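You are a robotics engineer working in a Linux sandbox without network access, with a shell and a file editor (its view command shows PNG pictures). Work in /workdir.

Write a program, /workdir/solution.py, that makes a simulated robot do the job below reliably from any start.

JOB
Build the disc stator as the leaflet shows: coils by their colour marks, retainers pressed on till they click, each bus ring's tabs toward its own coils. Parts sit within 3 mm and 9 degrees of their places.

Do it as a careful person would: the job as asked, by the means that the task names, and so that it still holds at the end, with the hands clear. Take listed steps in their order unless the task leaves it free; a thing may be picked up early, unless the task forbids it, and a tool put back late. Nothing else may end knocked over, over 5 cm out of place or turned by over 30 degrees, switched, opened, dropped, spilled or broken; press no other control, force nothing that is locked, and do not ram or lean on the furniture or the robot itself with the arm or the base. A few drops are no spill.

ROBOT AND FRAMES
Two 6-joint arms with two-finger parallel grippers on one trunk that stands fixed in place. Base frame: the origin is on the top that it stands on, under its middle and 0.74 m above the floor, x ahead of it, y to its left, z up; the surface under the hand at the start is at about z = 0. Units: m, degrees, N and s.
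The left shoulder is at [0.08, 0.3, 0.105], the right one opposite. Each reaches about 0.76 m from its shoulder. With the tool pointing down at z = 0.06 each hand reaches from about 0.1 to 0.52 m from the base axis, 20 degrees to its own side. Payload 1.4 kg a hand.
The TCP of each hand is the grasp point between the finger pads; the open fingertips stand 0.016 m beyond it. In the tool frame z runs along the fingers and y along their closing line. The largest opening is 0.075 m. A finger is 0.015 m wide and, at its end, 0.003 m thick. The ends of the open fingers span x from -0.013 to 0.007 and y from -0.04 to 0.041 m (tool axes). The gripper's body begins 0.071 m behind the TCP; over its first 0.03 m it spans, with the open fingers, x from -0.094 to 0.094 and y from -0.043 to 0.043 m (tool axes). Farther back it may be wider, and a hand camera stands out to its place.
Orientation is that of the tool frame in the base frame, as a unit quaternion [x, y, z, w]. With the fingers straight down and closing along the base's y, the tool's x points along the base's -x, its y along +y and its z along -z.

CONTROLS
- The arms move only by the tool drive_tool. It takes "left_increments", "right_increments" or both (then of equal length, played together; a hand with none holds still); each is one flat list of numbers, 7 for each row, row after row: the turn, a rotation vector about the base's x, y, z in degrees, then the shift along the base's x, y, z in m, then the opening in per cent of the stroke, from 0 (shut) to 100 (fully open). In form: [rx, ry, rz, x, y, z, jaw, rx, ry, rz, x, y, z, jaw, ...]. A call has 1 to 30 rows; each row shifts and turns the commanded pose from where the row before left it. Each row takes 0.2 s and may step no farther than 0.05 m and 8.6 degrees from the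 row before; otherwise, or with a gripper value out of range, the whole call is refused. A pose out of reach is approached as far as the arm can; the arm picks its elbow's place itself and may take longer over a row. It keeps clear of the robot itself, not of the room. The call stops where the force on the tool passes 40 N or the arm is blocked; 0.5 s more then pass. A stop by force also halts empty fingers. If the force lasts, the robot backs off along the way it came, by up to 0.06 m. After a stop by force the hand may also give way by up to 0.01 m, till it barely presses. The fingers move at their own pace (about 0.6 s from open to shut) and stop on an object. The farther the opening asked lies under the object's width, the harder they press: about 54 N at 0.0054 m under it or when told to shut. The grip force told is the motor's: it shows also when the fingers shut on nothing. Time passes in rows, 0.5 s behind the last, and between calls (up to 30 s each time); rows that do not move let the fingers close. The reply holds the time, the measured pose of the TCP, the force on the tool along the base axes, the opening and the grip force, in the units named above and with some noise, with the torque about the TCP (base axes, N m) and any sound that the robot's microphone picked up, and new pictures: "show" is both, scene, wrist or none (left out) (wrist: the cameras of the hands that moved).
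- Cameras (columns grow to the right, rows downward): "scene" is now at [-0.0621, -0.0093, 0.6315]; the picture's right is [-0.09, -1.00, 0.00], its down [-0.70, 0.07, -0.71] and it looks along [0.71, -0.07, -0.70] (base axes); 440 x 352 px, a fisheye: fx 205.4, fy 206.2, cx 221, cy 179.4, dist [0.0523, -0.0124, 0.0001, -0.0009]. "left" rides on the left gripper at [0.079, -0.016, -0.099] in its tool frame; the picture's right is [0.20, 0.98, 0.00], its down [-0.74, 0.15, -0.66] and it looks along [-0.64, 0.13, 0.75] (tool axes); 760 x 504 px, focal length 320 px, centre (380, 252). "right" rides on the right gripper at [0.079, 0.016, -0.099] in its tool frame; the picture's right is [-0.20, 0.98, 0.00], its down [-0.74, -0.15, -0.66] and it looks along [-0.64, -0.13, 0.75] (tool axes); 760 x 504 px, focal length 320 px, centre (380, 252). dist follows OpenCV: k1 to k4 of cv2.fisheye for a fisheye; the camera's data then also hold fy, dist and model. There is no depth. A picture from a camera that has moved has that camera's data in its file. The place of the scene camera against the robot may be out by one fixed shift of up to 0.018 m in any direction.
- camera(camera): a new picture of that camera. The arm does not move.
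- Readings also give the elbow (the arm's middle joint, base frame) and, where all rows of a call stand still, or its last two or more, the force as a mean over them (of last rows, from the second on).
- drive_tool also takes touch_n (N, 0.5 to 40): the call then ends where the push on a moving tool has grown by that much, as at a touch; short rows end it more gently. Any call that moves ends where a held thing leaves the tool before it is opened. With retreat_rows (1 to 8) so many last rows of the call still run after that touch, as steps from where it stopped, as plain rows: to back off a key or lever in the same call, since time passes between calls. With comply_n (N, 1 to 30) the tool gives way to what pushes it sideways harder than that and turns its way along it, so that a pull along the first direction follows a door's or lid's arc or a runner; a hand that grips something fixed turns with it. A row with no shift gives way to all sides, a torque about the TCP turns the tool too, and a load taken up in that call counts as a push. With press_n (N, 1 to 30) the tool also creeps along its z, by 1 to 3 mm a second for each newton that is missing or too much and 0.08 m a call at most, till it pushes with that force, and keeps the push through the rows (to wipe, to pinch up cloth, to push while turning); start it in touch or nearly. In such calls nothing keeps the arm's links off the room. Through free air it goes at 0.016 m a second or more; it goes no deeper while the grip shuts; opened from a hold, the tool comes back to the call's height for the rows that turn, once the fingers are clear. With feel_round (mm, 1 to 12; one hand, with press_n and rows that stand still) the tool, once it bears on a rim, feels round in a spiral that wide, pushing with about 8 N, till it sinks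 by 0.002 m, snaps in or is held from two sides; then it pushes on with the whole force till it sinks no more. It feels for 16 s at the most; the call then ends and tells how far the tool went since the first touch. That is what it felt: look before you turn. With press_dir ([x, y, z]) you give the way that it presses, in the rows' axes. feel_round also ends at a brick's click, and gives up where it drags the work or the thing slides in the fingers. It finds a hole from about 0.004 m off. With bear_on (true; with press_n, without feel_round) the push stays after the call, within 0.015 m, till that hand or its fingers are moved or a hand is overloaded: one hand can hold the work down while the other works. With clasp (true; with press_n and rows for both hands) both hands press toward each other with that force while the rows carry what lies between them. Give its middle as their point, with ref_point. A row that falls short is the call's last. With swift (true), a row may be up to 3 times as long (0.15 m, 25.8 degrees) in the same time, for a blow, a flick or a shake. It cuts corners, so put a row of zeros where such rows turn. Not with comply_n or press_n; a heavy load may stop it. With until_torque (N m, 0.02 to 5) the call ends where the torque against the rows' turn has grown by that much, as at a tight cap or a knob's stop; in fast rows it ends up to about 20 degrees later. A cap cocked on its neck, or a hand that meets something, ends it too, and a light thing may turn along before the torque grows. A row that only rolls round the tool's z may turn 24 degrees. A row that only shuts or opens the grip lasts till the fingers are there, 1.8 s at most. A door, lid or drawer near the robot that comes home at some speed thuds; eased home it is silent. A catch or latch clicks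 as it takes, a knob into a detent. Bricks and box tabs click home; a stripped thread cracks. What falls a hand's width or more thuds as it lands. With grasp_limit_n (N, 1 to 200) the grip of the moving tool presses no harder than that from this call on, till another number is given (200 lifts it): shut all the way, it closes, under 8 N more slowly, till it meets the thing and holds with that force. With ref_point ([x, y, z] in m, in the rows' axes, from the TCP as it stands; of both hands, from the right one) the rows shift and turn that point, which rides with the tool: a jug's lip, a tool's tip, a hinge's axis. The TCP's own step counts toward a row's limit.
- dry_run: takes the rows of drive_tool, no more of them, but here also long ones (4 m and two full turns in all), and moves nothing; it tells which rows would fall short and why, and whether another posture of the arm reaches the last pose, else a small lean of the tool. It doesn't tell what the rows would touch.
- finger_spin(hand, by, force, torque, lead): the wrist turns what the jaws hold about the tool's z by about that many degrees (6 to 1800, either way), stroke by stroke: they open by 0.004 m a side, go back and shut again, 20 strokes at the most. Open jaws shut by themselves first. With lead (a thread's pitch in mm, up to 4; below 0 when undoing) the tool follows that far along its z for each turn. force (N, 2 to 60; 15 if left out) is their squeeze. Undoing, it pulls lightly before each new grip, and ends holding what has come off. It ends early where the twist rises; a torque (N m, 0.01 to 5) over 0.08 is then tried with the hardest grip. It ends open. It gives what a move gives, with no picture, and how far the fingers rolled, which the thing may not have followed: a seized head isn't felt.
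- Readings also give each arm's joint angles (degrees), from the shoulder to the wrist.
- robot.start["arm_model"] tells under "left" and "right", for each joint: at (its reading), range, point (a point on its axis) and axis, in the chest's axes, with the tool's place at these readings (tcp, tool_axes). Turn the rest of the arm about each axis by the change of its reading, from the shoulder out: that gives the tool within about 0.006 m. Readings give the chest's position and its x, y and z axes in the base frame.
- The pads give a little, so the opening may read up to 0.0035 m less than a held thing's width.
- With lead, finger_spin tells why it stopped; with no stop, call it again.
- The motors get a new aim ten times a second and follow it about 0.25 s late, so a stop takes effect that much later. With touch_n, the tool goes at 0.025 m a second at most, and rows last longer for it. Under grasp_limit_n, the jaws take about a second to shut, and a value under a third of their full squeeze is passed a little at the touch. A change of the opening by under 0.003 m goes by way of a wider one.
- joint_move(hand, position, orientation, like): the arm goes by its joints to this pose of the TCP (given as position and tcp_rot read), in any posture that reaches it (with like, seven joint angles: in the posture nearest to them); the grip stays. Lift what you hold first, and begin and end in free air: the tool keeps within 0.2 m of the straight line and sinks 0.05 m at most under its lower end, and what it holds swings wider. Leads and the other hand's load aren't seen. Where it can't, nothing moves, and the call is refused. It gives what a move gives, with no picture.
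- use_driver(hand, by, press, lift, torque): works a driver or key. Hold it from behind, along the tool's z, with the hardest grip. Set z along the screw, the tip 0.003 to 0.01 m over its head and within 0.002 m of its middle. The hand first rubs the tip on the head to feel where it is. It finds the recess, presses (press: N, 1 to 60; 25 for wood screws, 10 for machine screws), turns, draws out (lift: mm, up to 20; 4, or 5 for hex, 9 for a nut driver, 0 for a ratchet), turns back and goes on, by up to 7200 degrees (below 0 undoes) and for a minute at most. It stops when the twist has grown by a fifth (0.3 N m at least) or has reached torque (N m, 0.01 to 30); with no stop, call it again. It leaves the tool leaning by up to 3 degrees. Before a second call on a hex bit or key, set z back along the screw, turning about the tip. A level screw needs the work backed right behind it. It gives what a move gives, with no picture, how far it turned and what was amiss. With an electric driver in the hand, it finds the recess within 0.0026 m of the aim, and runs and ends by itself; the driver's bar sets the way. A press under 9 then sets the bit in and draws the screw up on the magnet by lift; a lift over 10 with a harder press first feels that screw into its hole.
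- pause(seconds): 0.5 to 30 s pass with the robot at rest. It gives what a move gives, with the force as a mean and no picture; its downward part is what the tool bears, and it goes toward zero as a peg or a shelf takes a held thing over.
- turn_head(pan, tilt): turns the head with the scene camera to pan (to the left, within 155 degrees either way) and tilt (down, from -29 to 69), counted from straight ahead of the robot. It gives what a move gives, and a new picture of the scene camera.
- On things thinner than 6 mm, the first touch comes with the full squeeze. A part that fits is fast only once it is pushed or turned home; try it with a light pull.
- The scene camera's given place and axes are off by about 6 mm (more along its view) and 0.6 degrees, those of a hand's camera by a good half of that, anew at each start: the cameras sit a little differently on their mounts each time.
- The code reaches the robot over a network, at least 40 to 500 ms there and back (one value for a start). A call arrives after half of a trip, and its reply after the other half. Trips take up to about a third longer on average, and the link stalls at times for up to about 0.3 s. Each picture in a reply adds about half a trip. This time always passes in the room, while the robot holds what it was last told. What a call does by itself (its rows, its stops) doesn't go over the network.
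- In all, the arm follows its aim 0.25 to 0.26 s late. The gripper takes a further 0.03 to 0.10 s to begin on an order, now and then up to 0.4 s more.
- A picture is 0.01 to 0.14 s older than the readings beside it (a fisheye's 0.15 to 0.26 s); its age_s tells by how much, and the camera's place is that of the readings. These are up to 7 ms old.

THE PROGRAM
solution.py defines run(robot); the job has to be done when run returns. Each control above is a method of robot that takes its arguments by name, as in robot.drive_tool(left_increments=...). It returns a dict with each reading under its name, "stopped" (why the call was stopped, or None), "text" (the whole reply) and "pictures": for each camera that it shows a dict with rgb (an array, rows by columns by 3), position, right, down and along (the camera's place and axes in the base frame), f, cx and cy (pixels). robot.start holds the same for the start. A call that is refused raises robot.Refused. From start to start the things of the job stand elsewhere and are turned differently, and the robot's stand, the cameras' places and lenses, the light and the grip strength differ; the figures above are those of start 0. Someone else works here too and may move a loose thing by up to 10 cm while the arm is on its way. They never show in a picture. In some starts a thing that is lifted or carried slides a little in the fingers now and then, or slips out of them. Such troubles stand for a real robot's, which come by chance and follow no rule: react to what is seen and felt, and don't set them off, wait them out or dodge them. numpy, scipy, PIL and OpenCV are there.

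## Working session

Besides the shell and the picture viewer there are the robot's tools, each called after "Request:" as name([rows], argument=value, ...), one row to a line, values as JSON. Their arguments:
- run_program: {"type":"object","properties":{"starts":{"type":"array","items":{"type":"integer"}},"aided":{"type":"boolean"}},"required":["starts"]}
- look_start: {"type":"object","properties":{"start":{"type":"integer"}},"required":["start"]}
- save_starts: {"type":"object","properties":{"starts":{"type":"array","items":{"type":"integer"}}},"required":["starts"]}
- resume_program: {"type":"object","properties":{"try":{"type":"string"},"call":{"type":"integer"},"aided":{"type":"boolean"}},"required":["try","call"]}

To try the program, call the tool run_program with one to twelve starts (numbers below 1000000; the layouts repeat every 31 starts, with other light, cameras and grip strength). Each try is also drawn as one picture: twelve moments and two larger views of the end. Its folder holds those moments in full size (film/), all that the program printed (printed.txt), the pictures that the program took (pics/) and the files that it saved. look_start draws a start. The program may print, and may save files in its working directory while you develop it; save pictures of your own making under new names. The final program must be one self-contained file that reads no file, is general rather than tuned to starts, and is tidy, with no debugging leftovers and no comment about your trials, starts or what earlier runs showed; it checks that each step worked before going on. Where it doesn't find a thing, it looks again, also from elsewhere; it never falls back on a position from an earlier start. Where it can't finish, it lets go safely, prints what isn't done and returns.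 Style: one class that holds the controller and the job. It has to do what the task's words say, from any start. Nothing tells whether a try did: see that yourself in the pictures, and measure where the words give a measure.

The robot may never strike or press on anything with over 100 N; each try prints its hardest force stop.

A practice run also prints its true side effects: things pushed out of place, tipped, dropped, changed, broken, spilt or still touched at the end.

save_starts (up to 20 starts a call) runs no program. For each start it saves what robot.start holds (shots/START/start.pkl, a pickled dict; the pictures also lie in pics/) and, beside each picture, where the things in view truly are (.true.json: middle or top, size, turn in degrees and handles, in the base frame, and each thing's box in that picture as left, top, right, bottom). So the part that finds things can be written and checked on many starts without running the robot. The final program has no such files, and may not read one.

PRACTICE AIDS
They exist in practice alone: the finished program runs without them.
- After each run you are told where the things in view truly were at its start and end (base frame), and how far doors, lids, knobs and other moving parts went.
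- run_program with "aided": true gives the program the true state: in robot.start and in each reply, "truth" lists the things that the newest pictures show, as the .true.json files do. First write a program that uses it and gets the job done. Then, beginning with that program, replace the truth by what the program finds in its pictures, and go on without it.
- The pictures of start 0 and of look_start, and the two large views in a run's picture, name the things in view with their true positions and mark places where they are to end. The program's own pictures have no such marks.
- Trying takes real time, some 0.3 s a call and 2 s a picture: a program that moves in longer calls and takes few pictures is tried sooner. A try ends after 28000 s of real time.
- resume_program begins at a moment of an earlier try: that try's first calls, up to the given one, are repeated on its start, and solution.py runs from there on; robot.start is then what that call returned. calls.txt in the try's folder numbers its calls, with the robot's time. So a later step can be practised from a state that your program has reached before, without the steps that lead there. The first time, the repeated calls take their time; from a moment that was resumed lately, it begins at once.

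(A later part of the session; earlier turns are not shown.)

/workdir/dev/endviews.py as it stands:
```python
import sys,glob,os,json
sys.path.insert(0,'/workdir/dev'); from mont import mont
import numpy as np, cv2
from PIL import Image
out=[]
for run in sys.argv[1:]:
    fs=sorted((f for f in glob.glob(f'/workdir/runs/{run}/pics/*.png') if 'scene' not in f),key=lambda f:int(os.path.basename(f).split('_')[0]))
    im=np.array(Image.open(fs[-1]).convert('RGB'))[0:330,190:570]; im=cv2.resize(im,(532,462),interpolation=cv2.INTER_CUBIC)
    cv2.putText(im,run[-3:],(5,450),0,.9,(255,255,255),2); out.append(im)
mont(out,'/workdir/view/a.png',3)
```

View /workdir/view/a.png

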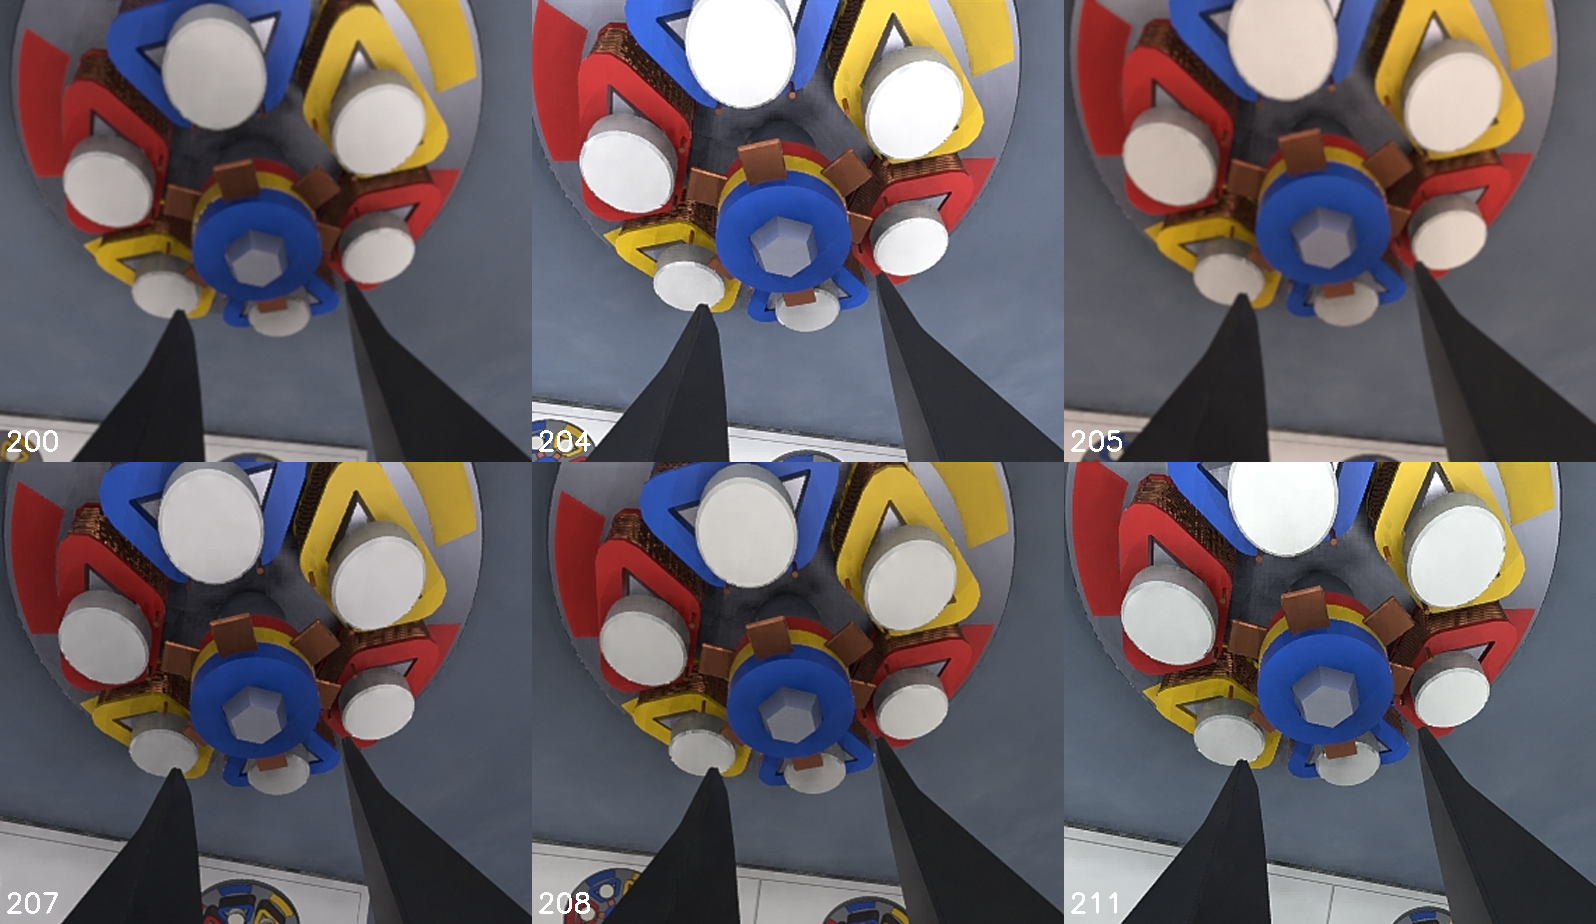

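View /workdir/runs/048_start200/film.png

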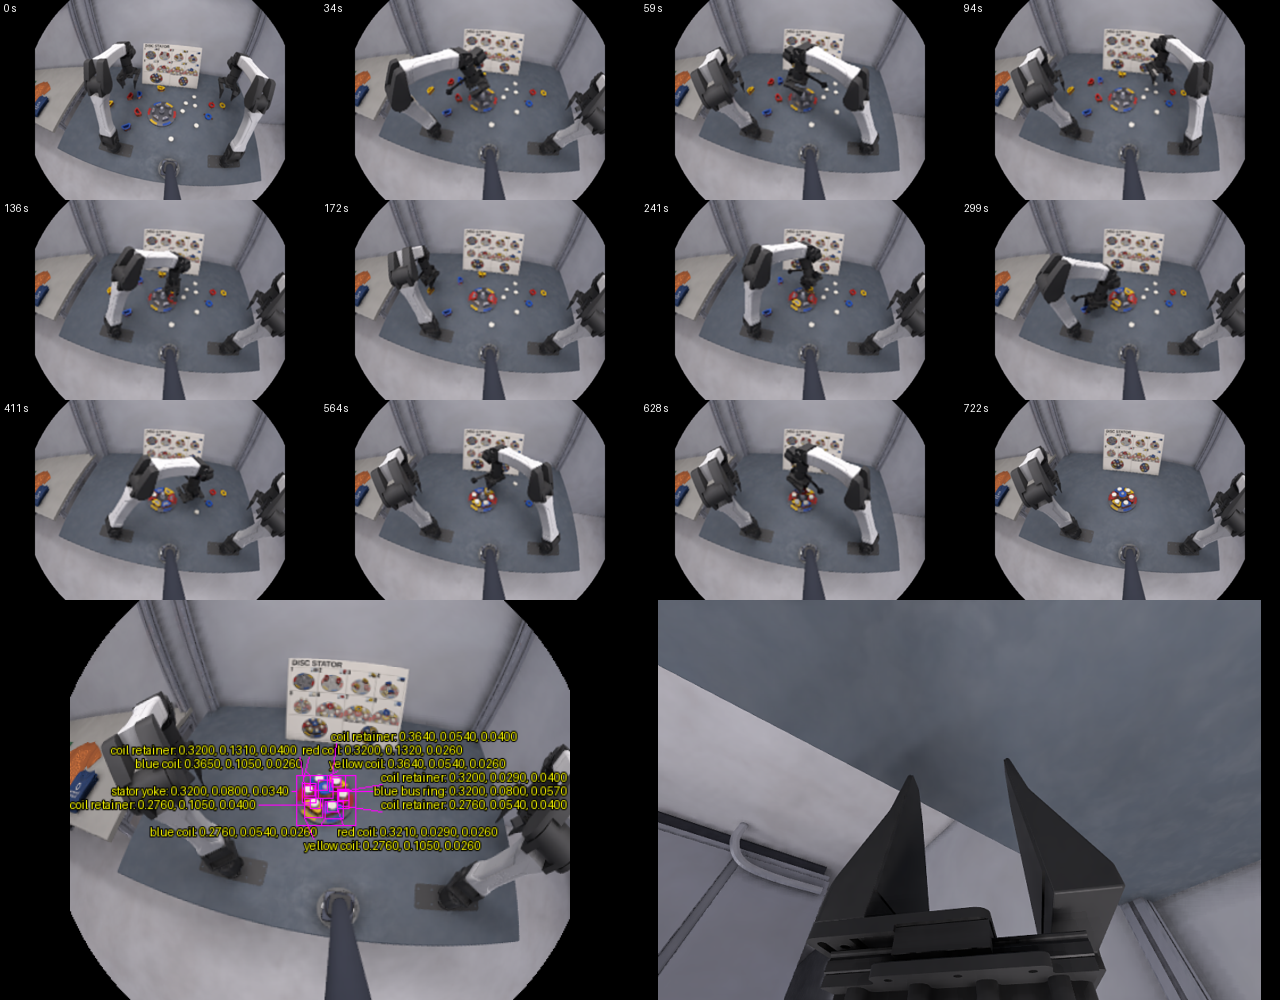

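Request:
run_program(starts=[212,213,214,215,216,217,218,219,220,221,222,223])

```text
start 212: the program ran to its end; ended at 670 s after 499 calls; force stops 0; side effects: none; picture: runs/049_start212/film.png
truly, at the start (base frame, m): red coil middle [0.248, 0.28, 0.016], turned -44.0 degrees; yellow coil middle [0.365, 0.278, 0.016], turned -47.0 degrees; blue coil middle [0.364, 0.368, 0.016], turned 122.0 degrees; blue coil middle [0.469, 0.14, 0.016], turned 117.0 degrees; red coil middle [0.56, 0.385, 0.016], turned 21.0 degrees; yellow coil middle [0.538, 0.474, 0.016], turned 74.0 degrees; red bus ring middle [0.374, -0.228, 0.004], turned -166.0 degrees; yellow bus ring middle [0.368, -0.35, 0.004], turned -19.0 degrees; blue bus ring middle [0.184, -0.082, 0.004], turned -93.0 degrees; coil retainer middle [0.181, 0.023, 0.006], turned -148.0 degrees; coil retainer middle [0.26, -0.079, 0.006], turned 171.0 degrees; coil retainer middle [0.486, -0.025, 0.006], turned 7.0 degrees; coil retainer middle [0.337, -0.115, 0.006], turned -178.0 degrees; coil retainer middle [0.389, -0.075, 0.006], turned 41.0 degrees; coil retainer middle [0.463, -0.105, 0.006], turned 172.0 degrees; stator yoke middle [0.32, 0.08, 0.034], turned -90.0 degrees
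truly, at the end (base frame, m): red coil middle [0.32, 0.029, 0.026], turned -90.0 degrees; yellow coil middle [0.276, 0.105, 0.026], turned 149.0 degrees; blue coil middle [0.365, 0.106, 0.026], turned 30.0 degrees; blue coil middle [0.275, 0.054, 0.026], turned -150.0 degrees; red coil middle [0.32, 0.131, 0.026], turned 90.0 degrees; yellow coil middle [0.364, 0.054, 0.026], turned -30.0 degrees; red bus ring middle [0.32, 0.08, 0.041], turned -90.0 degrees; yellow bus ring middle [0.32, 0.08, 0.049], turned -30.0 degrees; blue bus ring middle [0.32, 0.08, 0.057], turned 30.0 degrees; coil retainer middle [0.32, 0.131, 0.04], turned -151.0 degrees; coil retainer middle [0.276, 0.106, 0.04], turned 21.0 degrees; coil retainer middle [0.364, 0.106, 0.04], turned 52.0 degrees; coil retainer middle [0.276, 0.055, 0.04], turned -179.0 degrees; coil retainer middle [0.32, 0.029, 0.04], turned -114.0 degrees; coil retainer middle [0.364, 0.055, 0.04], turned -147.0 degrees; stator yoke middle [0.32, 0.08, 0.034], turned -90.0 degrees
Fitted a red coil.
Fitted a red coil.
Fitted a yellow coil.
Fitted a yellow coil.
Fitted a blue coil.
Fitted a blue coil.
Fitted a retainer.
Fitted a retainer.
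Fitted a retainer.
Fitted a retainer.
Fitted a retainer.
Fitted a retainer.
Fitted a red bus ring.
Fitted a yellow bus ring.
Fitted a blue bus ring.
The stator is built.

start 213: the program ran to its end; ended at 788 s after 556 calls; force stops 0; side effects: none; picture: runs/049_start213/film.png
truly, at the start (base frame, m): red coil middle [0.165, 0.202, 0.016], turned -44.0 degrees; yellow coil middle [0.293, 0.291, 0.016], turned -94.0 degrees; blue coil middle [0.188, 0.501, 0.016], turned 169.0 degrees; blue coil middle [0.409, 0.217, 0.016], turned 79.0 degrees; red coil middle [0.343, 0.382, 0.016], turned -76.0 degrees; yellow coil middle [0.421, 0.372, 0.016], turned 139.0 degrees; red bus ring middle [0.333, -0.233, 0.004], turned 10.0 degrees; yellow bus ring middle [0.263, -0.383, 0.004], turned -166.0 degrees; blue bus ring middle [0.185, -0.233, 0.004], turned -86.0 degrees; coil retainer middle [0.181, 0.039, 0.006], turned -51.0 degrees; coil retainer middle [0.19, -0.097, 0.006], turned 136.0 degrees; coil retainer middle [0.345, -0.067, 0.006], turned -110.0 degrees; coil retainer middle [0.248, -0.077, 0.006], turned 10.0 degrees; coil retainer middle [0.436, -0.087, 0.006], turned 92.0 degrees; coil retainer middle [0.327, -0.135, 0.006], turned -98.0 degrees; leaflet middle [0.618, 0.19, 0.133], turned -102.0 degrees
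truly, at the end (base frame, m): red coil middle [0.321, 0.029, 0.026], turned -90.0 degrees; yellow coil middle [0.276, 0.105, 0.026], turned 150.0 degrees; blue coil middle [0.364, 0.105, 0.026], turned 30.0 degrees; blue coil middle [0.276, 0.054, 0.026], turned -150.0 degrees; red coil middle [0.32, 0.131, 0.026], turned 90.0 degrees; yellow coil middle [0.365, 0.054, 0.026], turned -30.0 degrees; red bus ring middle [0.32, 0.08, 0.041], turned 90.0 degrees; blue bus ring middle [0.32, 0.08, 0.057], turned 30.0 degrees; coil retainer middle [0.32, 0.131, 0.04], turned -41.0 degrees; coil retainer middle [0.276, 0.105, 0.04], turned 87.0 degrees; coil retainer middle [0.32, 0.029, 0.04], turned -122.0 degrees; coil retainer middle [0.276, 0.054, 0.04], turned -48.0 degrees; coil retainer middle [0.364, 0.105, 0.04], turned 22.0 degrees; coil retainer middle [0.364, 0.054, 0.04], turned -71.0 degrees; stator yoke middle [0.32, 0.08, 0.034], turned -90.0 degrees
Fitted a red coil.
Planning afresh for a red coil: it is no longer as it lay.
Fitted a red coil.
Fitted a yellow coil.
Fitted a yellow coil.
Fitted a blue coil.
Fitted a blue coil.
Fitted a retainer.
Fitted a retainer.
Fitted a retainer.
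Fitted a retainer.
Fitted a retainer.
Fitted a retainer.
Fitted a red bus ring.
Fitted a yellow bus ring.
Fitted a blue bus ring.
The stator is built.

start 214: the program ran to its end; ended at 715 s after 462 calls; force stops 0; side effects: none; picture: runs/049_start214/film.png
truly, at the start (base frame, m): red coil middle [0.283, 0.224, 0.016], turned -136.0 degrees; yellow coil middle [0.259, 0.354, 0.016], turned 126.0 degrees; blue coil middle [0.359, 0.515, 0.016], turned -156.0 degrees; blue coil middle [0.346, 0.301, 0.016], turned 108.0 degrees; red coil middle [0.485, 0.341, 0.016], turned 107.0 degrees; yellow coil middle [0.558, 0.354, 0.016], turned -176.0 degrees; red bus ring middle [0.391, -0.244, 0.004], turned -81.0 degrees; yellow bus ring middle [0.214, -0.314, 0.004], turned 104.0 degrees; blue bus ring middle [0.184, -0.176, 0.004], turned -62.0 degrees; coil retainer middle [0.154, -0.002, 0.006], turned 26.0 degrees; coil retainer middle [0.379, -0.109, 0.006], turned -176.0 degrees; coil retainer middle [0.287, -0.08, 0.006], turned -166.0 degrees; coil retainer middle [0.396, -0.044, 0.006], turned -24.0 degrees; coil retainer middle [0.46, -0.085, 0.006], turned -60.0 degrees; coil retainer middle [0.453, -0.15, 0.006], turned -89.0 degrees; stator yoke middle [0.32, 0.08, 0.034], turned -90.0 degrees
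truly, at the end (base frame, m): red coil middle [0.321, 0.029, 0.026], turned -90.0 degrees; yellow coil middle [0.276, 0.106, 0.026], turned 150.0 degrees; blue coil middle [0.276, 0.054, 0.026], turned -150.0 degrees; blue coil middle [0.364, 0.105, 0.026], turned 30.0 degrees; red coil middle [0.321, 0.131, 0.026], turned 90.0 degrees; yellow coil middle [0.364, 0.054, 0.026], turned -30.0 degrees; blue bus ring middle [0.32, 0.08, 0.057], turned 31.0 degrees; coil retainer middle [0.32, 0.131, 0.04], turned -10.0 degrees; coil retainer middle [0.364, 0.055, 0.04], turned -138.0 degrees; coil retainer middle [0.276, 0.106, 0.04], turned 131.0 degrees; coil retainer middle [0.276, 0.055, 0.04], turned -57.0 degrees; coil retainer middle [0.364, 0.106, 0.04], turned -132.0 degrees; coil retainer middle [0.32, 0.029, 0.04], turned -159.0 degrees; stator yoke middle [0.32, 0.08, 0.034], turned -90.0 degrees
Fitted a red coil.
Fitted a red coil.
Fitted a yellow coil.
Planning afresh for a yellow coil: it slipped out of the fingers.
Fitted a yellow coil.
Fitted a blue coil.
Fitted a blue coil.
Fitted a retainer.
Fitted a retainer.
Fitted a retainer.
Fitted a retainer.
Fitted a retainer.
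Fitted a retainer.
Fitted a red bus ring.
Fitted a yellow bus ring.
Fitted a blue bus ring.
The stator is built.

start 215: the program ran to its end; ended at 905 s after 514 calls; force stops 0; side effects: none; picture: runs/049_start215/film.png
truly, at the start (base frame, m): red coil middle [0.297, 0.247, 0.016], turned -6.0 degrees; yellow coil middle [0.201, 0.312, 0.016], turned -134.0 degrees; blue coil middle [0.153, 0.458, 0.016], turned -22.0 degrees; blue coil middle [0.411, 0.146, 0.016], turned -24.0 degrees; red coil middle [0.523, 0.255, 0.016], turned 43.0 degrees; yellow coil middle [0.421, 0.518, 0.016], turned -146.0 degrees; red bus ring middle [0.442, -0.299, 0.004], turned -52.0 degrees; yellow bus ring middle [0.31, -0.386, 0.004], turned 146.0 degrees; blue bus ring middle [0.176, -0.283, 0.004], turned 109.0 degrees; coil retainer middle [0.235, -0.125, 0.006], turned 68.0 degrees; coil retainer middle [0.157, -0.102, 0.006], turned -129.0 degrees; coil retainer middle [0.171, -0.045, 0.006], turned -150.0 degrees; coil retainer middle [0.335, -0.215, 0.006], turned 103.0 degrees; coil retainer middle [0.359, -0.086, 0.006], turned -153.0 degrees; coil retainer middle [0.402, -0.024, 0.006], turned 146.0 degrees; stator yoke middle [0.27, 0.08, 0.034], turned -90.0 degrees
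truly, at the end (base frame, m): red coil middle [0.27, 0.131, 0.026], turned 90.0 degrees; yellow coil middle [0.226, 0.105, 0.026], turned 150.0 degrees; blue coil middle [0.227, 0.054, 0.026], turned -150.0 degrees; blue coil middle [0.315, 0.105, 0.026], turned 31.0 degrees; red coil middle [0.271, 0.029, 0.026], turned -90.0 degrees; yellow coil middle [0.314, 0.054, 0.026], turned -30.0 degrees; red bus ring middle [0.27, 0.08, 0.041], turned 90.0 degrees; yellow bus ring middle [0.27, 0.08, 0.049], turned 150.0 degrees; blue bus ring middle [0.27, 0.08, 0.057], turned -150.0 degrees; coil retainer middle [0.226, 0.055, 0.04], turned 157.0 degrees; coil retainer middle [0.226, 0.106, 0.04], turned -140.0 degrees; coil retainer middle [0.27, 0.131, 0.04], turned 171.0 degrees; coil retainer middle [0.314, 0.055, 0.04], turned 162.0 degrees; coil retainer middle [0.314, 0.106, 0.04], turned 28.0 degrees; coil retainer middle [0.27, 0.029, 0.04], turned -154.0 degrees; stator yoke middle [0.27, 0.08, 0.034], turned -90.0 degrees
Fitted a red coil.
Fitted a red coil.
Fitted a yellow coil.
Fitted a yellow coil.
Fitted a blue coil.
Fitted a blue coil.
Fitted a retainer.
Fitted a retainer.
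Fitted a retainer.
Fitted a retainer.
Fitted a retainer.
Fitted a retainer.
Fitted a red bus ring.
Fitted a yellow bus ring.
Fitted a blue bus ring.
The stator is built.

start 216: the program ran to its end; ended at 787 s after 586 calls; force stops 0; side effects: none; picture: runs/049_start216/film.png
truly, at the start (base frame, m): red coil middle [0.287, 0.258, 0.016], turned 85.0 degrees; yellow coil middle [0.234, 0.351, 0.016], turned 5.0 degrees; blue coil middle [0.493, 0.147, 0.016], turned 137.0 degrees; red coil middle [0.463, 0.284, 0.016], turned -170.0 degrees; yellow coil middle [0.5, 0.459, 0.016], turned 173.0 degrees; red bus ring middle [0.37, -0.254, 0.004], turned 79.0 degrees; yellow bus ring middle [0.229, -0.361, 0.004], turned -33.0 degrees; blue bus ring middle [0.202, -0.129, 0.004], turned 78.0 degrees; coil retainer middle [0.218, -0.049, 0.006], turned -122.0 degrees; coil retainer middle [0.294, -0.106, 0.006], turned 175.0 degrees; coil retainer middle [0.348, -0.055, 0.006], turned 46.0 degrees; coil retainer middle [0.415, -0.104, 0.006], turned 168.0 degrees; coil retainer middle [0.501, -0.007, 0.006], turned 79.0 degrees; coil retainer middle [0.447, -0.055, 0.006], turned -21.0 degrees; stator yoke middle [0.32, 0.08, 0.034], turned -90.0 degrees; leaflet middle [0.664, 0.047, 0.133], turned -90.0 degrees
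truly, at the end (base frame, m): red coil middle [0.32, 0.029, 0.026], turned -90.0 degrees; yellow coil middle [0.277, 0.106, 0.026], turned 150.0 degrees; blue coil middle [0.365, 0.106, 0.026], turned 30.0 degrees; blue coil middle [0.276, 0.054, 0.026], turned -150.0 degrees; red coil middle [0.32, 0.131, 0.026], turned 90.0 degrees; yellow coil middle [0.364, 0.054, 0.026], turned -30.0 degrees; red bus ring middle [0.32, 0.08, 0.041], turned 90.0 degrees; yellow bus ring middle [0.32, 0.08, 0.049], turned -30.0 degrees; blue bus ring middle [0.32, 0.08, 0.057], turned -149.0 degrees; coil retainer middle [0.32, 0.131, 0.04], turned -124.0 degrees; coil retainer middle [0.276, 0.054, 0.04], turned 172.0 degrees; coil retainer middle [0.276, 0.105, 0.04], turned -47.0 degrees; coil retainer middle [0.364, 0.054, 0.04], turned 68.0 degrees; coil retainer middle [0.32, 0.029, 0.04], turned 4.0 degrees; coil retainer middle [0.364, 0.105, 0.04], turned -91.0 degrees; stator yoke middle [0.32, 0.08, 0.034], turned -90.0 degrees
Planning afresh for a red coil: it slipped out of the fingers.
Planning afresh for a red coil: it slipped out of the fingers.
Planning afresh for a red coil: it is no longer as it lay.
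Fitted a red coil.
Planning afresh for a red coil: it is no longer as it lay.
Fitted a red coil.
Fitted a yellow coil.
Fitted a yellow coil.
Fitted a blue coil.
Fitted a blue coil.
Fitted a retainer.
Fitted a retainer.
Fitted a retainer.
Fitted a retainer.
Fitted a retainer.
Fitted a retainer.
Fitted a red bus ring.
Fitted a yellow bus ring.
Fitted a blue bus ring.
The stator is built.

start 217: the program ran to its end; ended at 701 s after 528 calls; force stops 0; side effects: none; picture: runs/049_start217/film.png
truly, at the start (base frame, m): red coil middle [0.279, 0.255, 0.016], turned -112.0 degrees; blue coil middle [0.295, 0.453, 0.016], turned -147.0 degrees; blue coil middle [0.404, 0.217, 0.016], turned -14.0 degrees; red coil middle [0.487, 0.355, 0.016], turned -97.0 degrees; yellow coil middle [0.399, 0.371, 0.016], turned -2.0 degrees; red bus ring middle [0.536, -0.26, 0.004], turned 101.0 degrees; yellow bus ring middle [0.337, -0.374, 0.004], turned 71.0 degrees; blue bus ring middle [0.193, -0.174, 0.004], turned -128.0 degrees; coil retainer middle [0.187, 0.02, 0.006], turned 146.0 degrees; coil retainer middle [0.394, -0.1, 0.006], turned -157.0 degrees; coil retainer middle [0.26, -0.099, 0.006], turned 152.0 degrees; coil retainer middle [0.383, -0.152, 0.006], turned -175.0 degrees; coil retainer middle [0.491, -0.116, 0.006], turned -172.0 degrees; coil retainer middle [0.312, -0.204, 0.006], turned -123.0 degrees; stator yoke middle [0.32, 0.08, 0.034], turned -90.0 degrees; leaflet middle [0.648, 0.08, 0.133], turned -86.0 degrees
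truly, at the end (base frame, m): red coil middle [0.321, 0.029, 0.026], turned -90.0 degrees; yellow coil middle [0.365, 0.054, 0.026], turned -30.0 degrees; blue coil middle [0.365, 0.106, 0.026], turned 30.0 degrees; blue coil middle [0.276, 0.054, 0.026], turned -150.0 degrees; red coil middle [0.321, 0.131, 0.026], turned 91.0 degrees; yellow coil middle [0.276, 0.106, 0.026], turned 150.0 degrees; red bus ring middle [0.32, 0.08, 0.041], turned -90.0 degrees; yellow bus ring middle [0.32, 0.08, 0.049], turned -30.0 degrees; blue bus ring middle [0.32, 0.08, 0.057], turned 30.0 degrees; coil retainer middle [0.32, 0.131, 0.04], turned 144.0 degrees; coil retainer middle [0.364, 0.054, 0.04], turned 99.0 degrees; coil retainer middle [0.276, 0.105, 0.04], turned 88.0 degrees; coil retainer middle [0.32, 0.029, 0.04], turned -173.0 degrees; coil retainer middle [0.364, 0.105, 0.04], turned 114.0 degrees; coil retainer middle [0.276, 0.054, 0.04], turned -138.0 degrees; stator yoke middle [0.32, 0.08, 0.034], turned -90.0 degrees
Fitted a red coil.
Fitted a red coil.
Fitted a yellow coil.
Fitted a yellow coil.
Fitted a blue coil.
Fitted a blue coil.
Fitted a retainer.
Fitted a retainer.
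Fitted a retainer.
Fitted a retainer.
Fitted a retainer.
Fitted a retainer.
Fitted a red bus ring.
Planning afresh for a yellow bus ring: it slipped out of the fingers.
Fitted a yellow bus ring.
Fitted a blue bus ring.
The stator is built.

start 218: the program ran to its end; ended at 654 s after 464 calls; force stops 0; side effects: none; picture: runs/049_start218/film.png
truly, at the start (base frame, m): red coil middle [0.224, 0.243, 0.016], turned 8.0 degrees; yellow coil middle [0.302, 0.325, 0.016], turned 178.0 degrees; blue coil middle [0.373, 0.343, 0.016], turned 87.0 degrees; blue coil middle [0.403, 0.248, 0.016], turned -39.0 degrees; red coil middle [0.558, 0.39, 0.016], turned -25.0 degrees; yellow coil middle [0.414, 0.439, 0.016], turned -110.0 degrees; red bus ring middle [0.429, -0.221, 0.004], turned 72.0 degrees; yellow bus ring middle [0.295, -0.336, 0.004], turned 30.0 degrees; blue bus ring middle [0.221, -0.226, 0.004], turned -7.0 degrees; coil retainer middle [0.196, -0.064, 0.006], turned -165.0 degrees; coil retainer middle [0.255, -0.094, 0.006], turned -76.0 degrees; coil retainer middle [0.366, -0.053, 0.006], turned 152.0 degrees; coil retainer middle [0.437, -0.066, 0.006], turned 166.0 degrees; coil retainer middle [0.33, -0.124, 0.006], turned 126.0 degrees; coil retainer middle [0.487, -0.064, 0.006], turned -92.0 degrees; stator yoke middle [0.32, 0.08, 0.034], turned -90.0 degrees
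truly, at the end (base frame, m): red coil middle [0.32, 0.131, 0.026], turned 90.0 degrees; yellow coil middle [0.277, 0.106, 0.026], turned 150.0 degrees; blue coil middle [0.365, 0.105, 0.026], turned 30.0 degrees; blue coil middle [0.277, 0.054, 0.026], turned -150.0 degrees; red coil middle [0.321, 0.029, 0.026], turned -90.0 degrees; yellow coil middle [0.364, 0.055, 0.026], turned -30.0 degrees; blue bus ring middle [0.32, 0.08, 0.057], turned 31.0 degrees; coil retainer middle [0.32, 0.131, 0.04], turned 170.0 degrees; coil retainer middle [0.276, 0.105, 0.04], turned -136.0 degrees; coil retainer middle [0.276, 0.054, 0.04], turned 120.0 degrees; coil retainer middle [0.32, 0.029, 0.04], turned -1.0 degrees; coil retainer middle [0.364, 0.054, 0.04], turned 173.0 degrees; coil retainer middle [0.364, 0.105, 0.04], turned -48.0 degrees; stator yoke middle [0.32, 0.08, 0.034], turned -90.0 degrees
Fitted a red coil.
Fitted a red coil.
Fitted a yellow coil.
Fitted a yellow coil.
Fitted a blue coil.
Fitted a blue coil.
Fitted a retainer.
Fitted a retainer.
Fitted a retainer.
Fitted a retainer.
Planning afresh for a retainer: it is no longer as it lay.
Fitted a retainer.
Fitted a retainer.
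Fitted a red bus ring.
Fitted a yellow bus ring.
Fitted a blue bus ring.
The stator is built.

start 219: the program ran to its end; ended at 814 s after 552 calls; force stops 0; side effects: none; picture: runs/049_start219/film.png
truly, at the start (base frame, m): red coil middle [0.209, 0.225, 0.016], turned 170.0 degrees; blue coil middle [0.209, 0.486, 0.016], turned -139.0 degrees; blue coil middle [0.446, 0.257, 0.016], turned -175.0 degrees; red coil middle [0.37, 0.395, 0.016], turned 55.0 degrees; yellow coil middle [0.42, 0.476, 0.016], turned 112.0 degrees; red bus ring middle [0.368, -0.269, 0.004], turned 150.0 degrees; yellow bus ring middle [0.286, -0.351, 0.004], turned 84.0 degrees; blue bus ring middle [0.13, -0.204, 0.004], turned 60.0 degrees; coil retainer middle [0.199, -0.105, 0.006], turned -12.0 degrees; coil retainer middle [0.19, -0.02, 0.006], turned 30.0 degrees; coil retainer middle [0.313, -0.062, 0.006], turned 171.0 degrees; coil retainer middle [0.224, -0.232, 0.006], turned -108.0 degrees; coil retainer middle [0.32, -0.119, 0.006], turned -33.0 degrees; coil retainer middle [0.375, -0.187, 0.006], turned 155.0 degrees; stator yoke middle [0.32, 0.08, 0.034], turned -90.0 degrees; leaflet middle [0.634, 0.094, 0.133], turned -83.0 degrees
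truly, at the end (base frame, m): red coil middle [0.321, 0.131, 0.026], turned 90.0 degrees; yellow coil middle [0.365, 0.055, 0.026], turned -30.0 degrees; blue coil middle [0.276, 0.055, 0.026], turned -149.0 degrees; blue coil middle [0.365, 0.106, 0.026], turned 30.0 degrees; red coil middle [0.321, 0.029, 0.026], turned -90.0 degrees; yellow coil middle [0.277, 0.106, 0.026], turned 150.0 degrees; red bus ring middle [0.32, 0.08, 0.041], turned -90.0 degrees; yellow bus ring middle [0.32, 0.08, 0.049], turned -30.0 degrees; blue bus ring middle [0.32, 0.08, 0.057], turned -151.0 degrees; coil retainer middle [0.32, 0.029, 0.04], turned 132.0 degrees; coil retainer middle [0.32, 0.131, 0.04], turned 29.0 degrees; coil retainer middle [0.364, 0.105, 0.04], turned 139.0 degrees; coil retainer middle [0.276, 0.054, 0.04], turned -169.0 degrees; coil retainer middle [0.276, 0.105, 0.04], turned -81.0 degrees; coil retainer middle [0.364, 0.054, 0.04], turned 95.0 degrees; stator yoke middle [0.32, 0.08, 0.034], turned -90.0 degrees
Fitted a red coil.
Planning afresh for a red coil: it slipped out of the fingers.
Planning afresh for a red coil: it slipped out of the fingers.
Fitted a red coil.
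Fitted a yellow coil.
Fitted a yellow coil.
Fitted a blue coil.
Fitted a blue coil.
Fitted a retainer.
Fitted a retainer.
Fitted a retainer.
Fitted a retainer.
Fitted a retainer.
Fitted a retainer.
Fitted a red bus ring.
Fitted a yellow bus ring.
Fitted a blue bus ring.
The stator is built.

start 220: the program ran to its end; ended at 672 s after 513 calls; force stops 0; side effects: none; picture: runs/049_start220/film.png
truly, at the start (base frame, m): red coil middle [0.313, 0.279, 0.016], turned 73.0 degrees; yellow coil middle [0.324, 0.415, 0.016], turned -52.0 degrees; blue coil middle [0.469, 0.191, 0.016], turned 92.0 degrees; red coil middle [0.446, 0.397, 0.016], turned 50.0 degrees; yellow coil middle [0.507, 0.471, 0.016], turned -116.0 degrees; red bus ring middle [0.394, -0.226, 0.004], turned -136.0 degrees; yellow bus ring middle [0.263, -0.39, 0.004], turned -26.0 degrees; blue bus ring middle [0.175, -0.23, 0.004], turned 97.0 degrees; coil retainer middle [0.18, -0.025, 0.006], turned 5.0 degrees; coil retainer middle [0.208, -0.14, 0.006], turned 127.0 degrees; coil retainer middle [0.249, -0.013, 0.006], turned -167.0 degrees; coil retainer middle [0.34, -0.07, 0.006], turned -123.0 degrees; coil retainer middle [0.396, -0.048, 0.006], turned 176.0 degrees; coil retainer middle [0.367, -0.152, 0.006], turned 95.0 degrees; stator yoke middle [0.32, 0.13, 0.034], turned -90.0 degrees; leaflet middle [0.645, 0.195, 0.133], turned -89.0 degrees
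truly, at the end (base frame, m): red coil middle [0.32, 0.181, 0.026], turned 90.0 degrees; yellow coil middle [0.276, 0.156, 0.026], turned 150.0 degrees; blue coil middle [0.276, 0.104, 0.026], turned -150.0 degrees; blue coil middle [0.364, 0.155, 0.026], turned 30.0 degrees; red coil middle [0.321, 0.079, 0.026], turned -90.0 degrees; yellow coil middle [0.364, 0.105, 0.026], turned -30.0 degrees; red bus ring middle [0.32, 0.13, 0.041], turned -91.0 degrees; blue bus ring middle [0.32, 0.13, 0.057], turned -149.0 degrees; coil retainer middle [0.32, 0.181, 0.04], turned 172.0 degrees; coil retainer middle [0.276, 0.104, 0.04], turned 116.0 degrees; coil retainer middle [0.276, 0.155, 0.04], turned -118.0 degrees; coil retainer middle [0.32, 0.079, 0.04], turned 86.0 degrees; coil retainer middle [0.364, 0.104, 0.04], turned 160.0 degrees; coil retainer middle [0.364, 0.155, 0.04], turned -162.0 degrees; stator yoke middle [0.32, 0.13, 0.034], turned -90.0 degrees
Fitted a red coil.
Fitted a red coil.
Fitted a yellow coil.
Fitted a yellow coil.
Fitted a blue coil.
Fitted a blue coil.
Fitted a retainer.
Fitted a retainer.
Fitted a retainer.
Fitted a retainer.
Fitted a retainer.
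Fitted a retainer.
Fitted a red bus ring.
Fitted a yellow bus ring.
Fitted a blue bus ring.
The stator is built.

start 221: the program ran to its end; ended at 702 s after 538 calls; force stops 0; side effects: none; picture: runs/049_start221/film.png
truly, at the start (base frame, m): red coil middle [0.312, 0.271, 0.016], turned -98.0 degrees; yellow coil middle [0.326, 0.358, 0.016], turned 45.0 degrees; blue coil middle [0.183, 0.565, 0.016], turned -128.0 degrees; blue coil middle [0.465, 0.27, 0.016], turned 9.0 degrees; red coil middle [0.445, 0.437, 0.016], turned -65.0 degrees; yellow coil middle [0.526, 0.404, 0.016], turned -103.0 degrees; red bus ring middle [0.356, -0.221, 0.004], turned 133.0 degrees; yellow bus ring middle [0.34, -0.345, 0.004], turned -22.0 degrees; blue bus ring middle [0.24, -0.258, 0.004], turned 145.0 degrees; coil retainer middle [0.151, 0.086, 0.006], turned -115.0 degrees; coil retainer middle [0.168, -0.072, 0.006], turned 144.0 degrees; coil retainer middle [0.402, -0.126, 0.006], turned -139.0 degrees; coil retainer middle [0.349, -0.144, 0.006], turned -175.0 degrees; coil retainer middle [0.469, 0.027, 0.006], turned -106.0 degrees; coil retainer middle [0.491, -0.172, 0.006], turned -170.0 degrees; stator yoke middle [0.32, 0.08, 0.034], turned -90.0 degrees
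truly, at the end (base frame, m): red coil middle [0.321, 0.029, 0.026], turned -89.0 degrees; yellow coil middle [0.276, 0.106, 0.026], turned 150.0 degrees; blue coil middle [0.277, 0.054, 0.026], turned -150.0 degrees; blue coil middle [0.365, 0.106, 0.026], turned 31.0 degrees; red coil middle [0.32, 0.131, 0.026], turned 90.0 degrees; yellow coil middle [0.364, 0.055, 0.026], turned -30.0 degrees; blue bus ring middle [0.32, 0.08, 0.057], turned -150.0 degrees; coil retainer middle [0.32, 0.131, 0.04], turned -107.0 degrees; coil retainer middle [0.276, 0.105, 0.04], turned 137.0 degrees; coil retainer middle [0.364, 0.054, 0.04], turned -93.0 degrees; coil retainer middle [0.276, 0.054, 0.04], turned -162.0 degrees; coil retainer middle [0.364, 0.105, 0.04], turned 0.0 degrees; coil retainer middle [0.32, 0.029, 0.04], turned -54.0 degrees; stator yoke middle [0.32, 0.08, 0.034], turned -90.0 degrees
Fitted a red coil.
Fitted a red coil.
Fitted a yellow coil.
Fitted a yellow coil.
Planning afresh for a blue coil: it slipped out of the fingers.
Fitted a blue coil.
Fitted a blue coil.
Fitted a retainer.
Fitted a retainer.
Planning afresh for a retainer: it slipped out of the fingers.
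Fitted a retainer.
Fitted a retainer.
Fitted a retainer.
Fitted a retainer.
Fitted a red bus ring.
Fitted a yellow bus ring.
Fitted a blue bus ring.
The stator is built.

start 222: the program ran to its end; ended at 707 s after 533 calls; force stops 0; side effects: none; picture: runs/049_start222/film.png
truly, at the start (base frame, m): red coil middle [0.287, 0.267, 0.016], turned 101.0 degrees; yellow coil middle [0.165, 0.292, 0.016], turned -55.0 degrees; blue coil middle [0.4, 0.26, 0.016], turned 68.0 degrees; red coil middle [0.483, 0.348, 0.016], turned -85.0 degrees; yellow coil middle [0.42, 0.479, 0.016], turned 3.0 degrees; red bus ring middle [0.418, -0.234, 0.004], turned -8.0 degrees; yellow bus ring middle [0.374, -0.352, 0.004], turned 46.0 degrees; blue bus ring middle [0.197, -0.261, 0.004], turned -12.0 degrees; coil retainer middle [0.222, -0.133, 0.006], turned -179.0 degrees; coil retainer middle [0.164, -0.069, 0.006], turned -150.0 degrees; coil retainer middle [0.372, -0.077, 0.006], turned -155.0 degrees; coil retainer middle [0.327, -0.225, 0.006], turned -116.0 degrees; coil retainer middle [0.446, 0.044, 0.006], turned -85.0 degrees; coil retainer middle [0.502, -0.108, 0.006], turned -122.0 degrees; stator yoke middle [0.32, 0.08, 0.034], turned -90.0 degrees; leaflet middle [0.642, 0.182, 0.133], turned -94.0 degrees
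truly, at the end (base frame, m): red coil middle [0.32, 0.131, 0.026], turned 90.0 degrees; yellow coil middle [0.365, 0.054, 0.026], turned -30.0 degrees; blue coil middle [0.276, 0.054, 0.026], turned -150.0 degrees; blue coil middle [0.365, 0.106, 0.026], turned 30.0 degrees; red coil middle [0.321, 0.029, 0.026], turned -90.0 degrees; yellow coil middle [0.276, 0.105, 0.026], turned 150.0 degrees; blue bus ring middle [0.32, 0.08, 0.057], turned 30.0 degrees; coil retainer middle [0.276, 0.106, 0.04], turned 116.0 degrees; coil retainer middle [0.32, 0.131, 0.04], turned 167.0 degrees; coil retainer middle [0.364, 0.055, 0.04], turned 146.0 degrees; coil retainer middle [0.276, 0.055, 0.04], turned -176.0 degrees; coil retainer middle [0.32, 0.029, 0.04], turned 123.0 degrees; coil retainer middle [0.364, 0.106, 0.04], turned -62.0 degrees; stator yoke middle [0.32, 0.08, 0.034], turned -90.0 degrees
Planning afresh for a red coil: it is no longer as it lay.
Fitted a red coil.
Fitted a red coil.
Fitted a yellow coil.
Fitted a yellow coil.
Fitted a blue coil.
Planning afresh for a blue coil: the arm was held up on its way.
Fitted a blue coil.
Fitted a retainer.
Fitted a retainer.
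Fitted a retainer.
Fitted a retainer.
Fitted a retainer.
Fitted a retainer.
Fitted a red bus ring.
Fitted a yellow bus ring.
Fitted a blue bus ring.
The stator is built.

start 223: the program ran to its end; ended at 783 s after 468 calls; force stops 0; side effects: none; picture: runs/049_start223/film.png
truly, at the start (base frame, m): red coil middle [0.289, 0.229, 0.016], turned -42.0 degrees; yellow coil middle [0.194, 0.348, 0.016], turned 104.0 degrees; blue coil middle [0.347, 0.316, 0.016], turned -142.0 degrees; red coil middle [0.529, 0.35, 0.016], turned 92.0 degrees; yellow coil middle [0.366, 0.42, 0.016], turned -141.0 degrees; red bus ring middle [0.319, -0.209, 0.004], turned -126.0 degrees; yellow bus ring middle [0.251, -0.352, 0.004], turned 6.0 degrees; blue bus ring middle [0.096, -0.084, 0.004], turned -155.0 degrees; coil retainer middle [0.134, 0.004, 0.006], turned -104.0 degrees; coil retainer middle [0.171, -0.101, 0.006], turned -173.0 degrees; coil retainer middle [0.244, -0.047, 0.006], turned -72.0 degrees; coil retainer middle [0.306, -0.135, 0.006], turned -62.0 degrees; coil retainer middle [0.398, 0.031, 0.006], turned -67.0 degrees; coil retainer middle [0.306, -0.058, 0.006], turned 57.0 degrees; stator yoke middle [0.27, 0.08, 0.034], turned -90.0 degrees; leaflet middle [0.592, 0.008, 0.133], turned -93.0 degrees
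truly, at the end (base frame, m): red coil middle [0.271, 0.131, 0.026], turned 90.0 degrees; yellow coil middle [0.314, 0.054, 0.026], turned -30.0 degrees; blue coil middle [0.314, 0.105, 0.026], turned 30.0 degrees; blue coil middle [0.226, 0.054, 0.026], turned -150.0 degrees; red coil middle [0.271, 0.029, 0.026], turned -90.0 degrees; yellow coil middle [0.226, 0.106, 0.026], turned 150.0 degrees; red bus ring middle [0.27, 0.08, 0.041], turned -90.0 degrees; yellow bus ring middle [0.27, 0.08, 0.049], turned -30.0 degrees; blue bus ring middle [0.27, 0.08, 0.057], turned 30.0 degrees; coil retainer middle [0.314, 0.105, 0.04], turned -18.0 degrees; coil retainer middle [0.226, 0.105, 0.04], turned -174.0 degrees; coil retainer middle [0.27, 0.131, 0.04], turned -77.0 degrees; coil retainer middle [0.226, 0.054, 0.04], turned 30.0 degrees; coil retainer middle [0.314, 0.054, 0.04], turned -128.0 degrees; coil retainer middle [0.27, 0.029, 0.04], turned -67.0 degrees; stator yoke middle [0.27, 0.08, 0.034], turned -90.0 degrees
Fitted a red coil.
Fitted a red coil.
Fitted a yellow coil.
Fitted a yellow coil.
Fitted a blue coil.
Fitted a blue coil.
Fitted a retainer.
Fitted a retainer.
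Fitted a retainer.
Fitted a retainer.
Fitted a retainer.
Fitted a retainer.
Fitted a red bus ring.
Fitted a yellow bus ring.
Fitted a blue bus ring.
The stator is built.
```

```bash
cd /workdir; cmp solution.py dev/final_v8.py && echo same; wc -l solution.py; python3 dev/endviews.py 049_start213 049_start214 049_start218 049_start220 049_start221 049_start222; ls -la view/a.png
```

```text
same
1622 solution.py
-rw-r--r-- 1 agent agent 1631623 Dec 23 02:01 view/a.png
```

View /workdir/view/a.png

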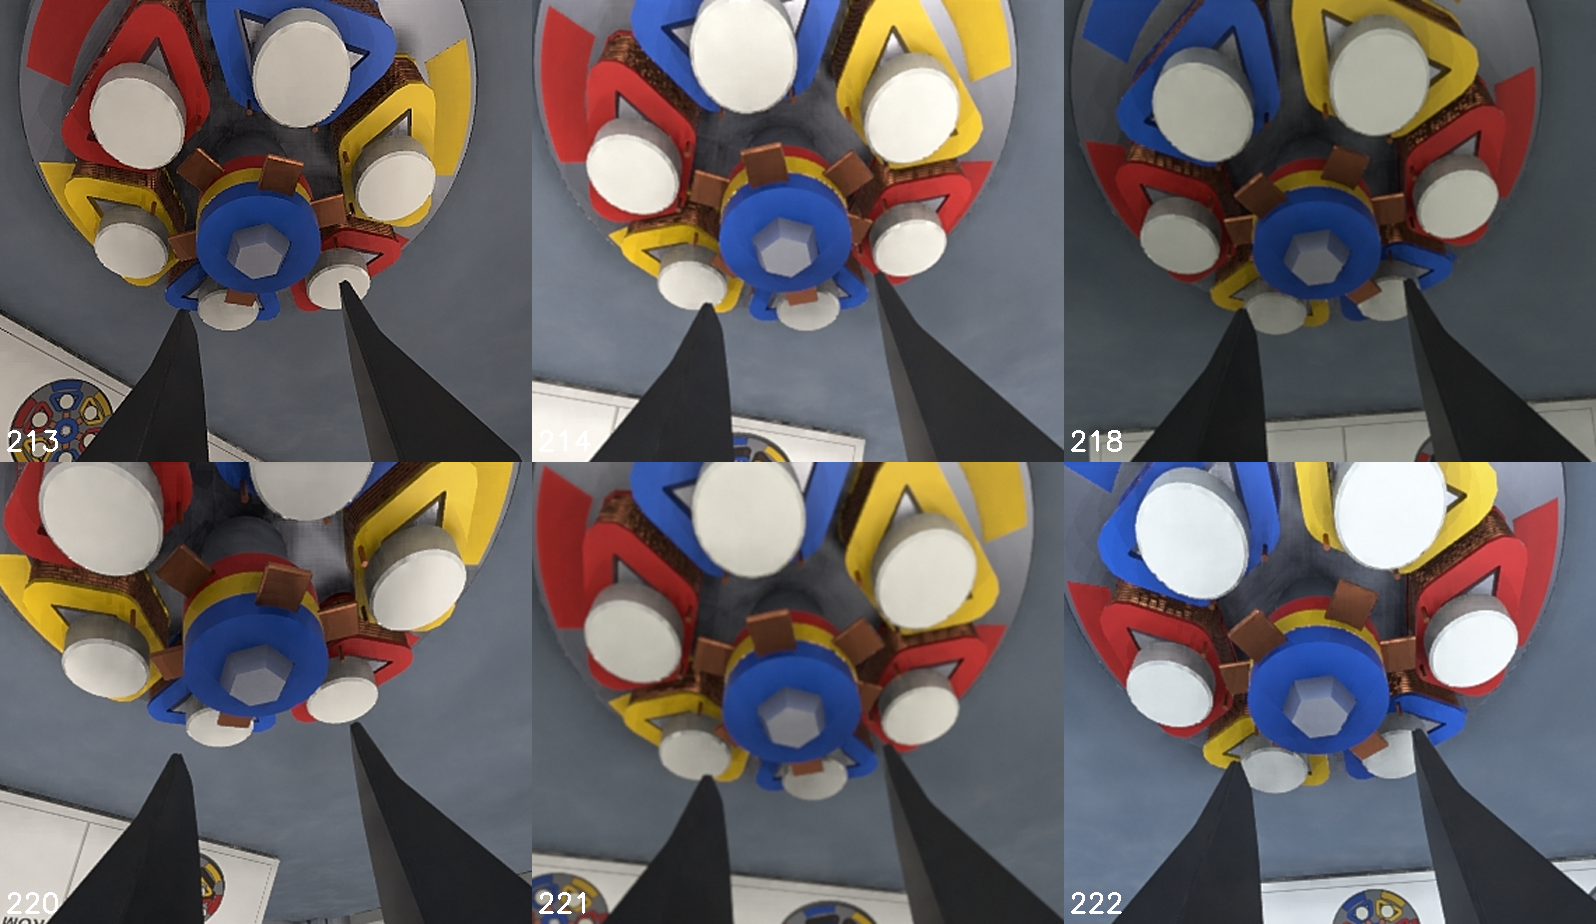

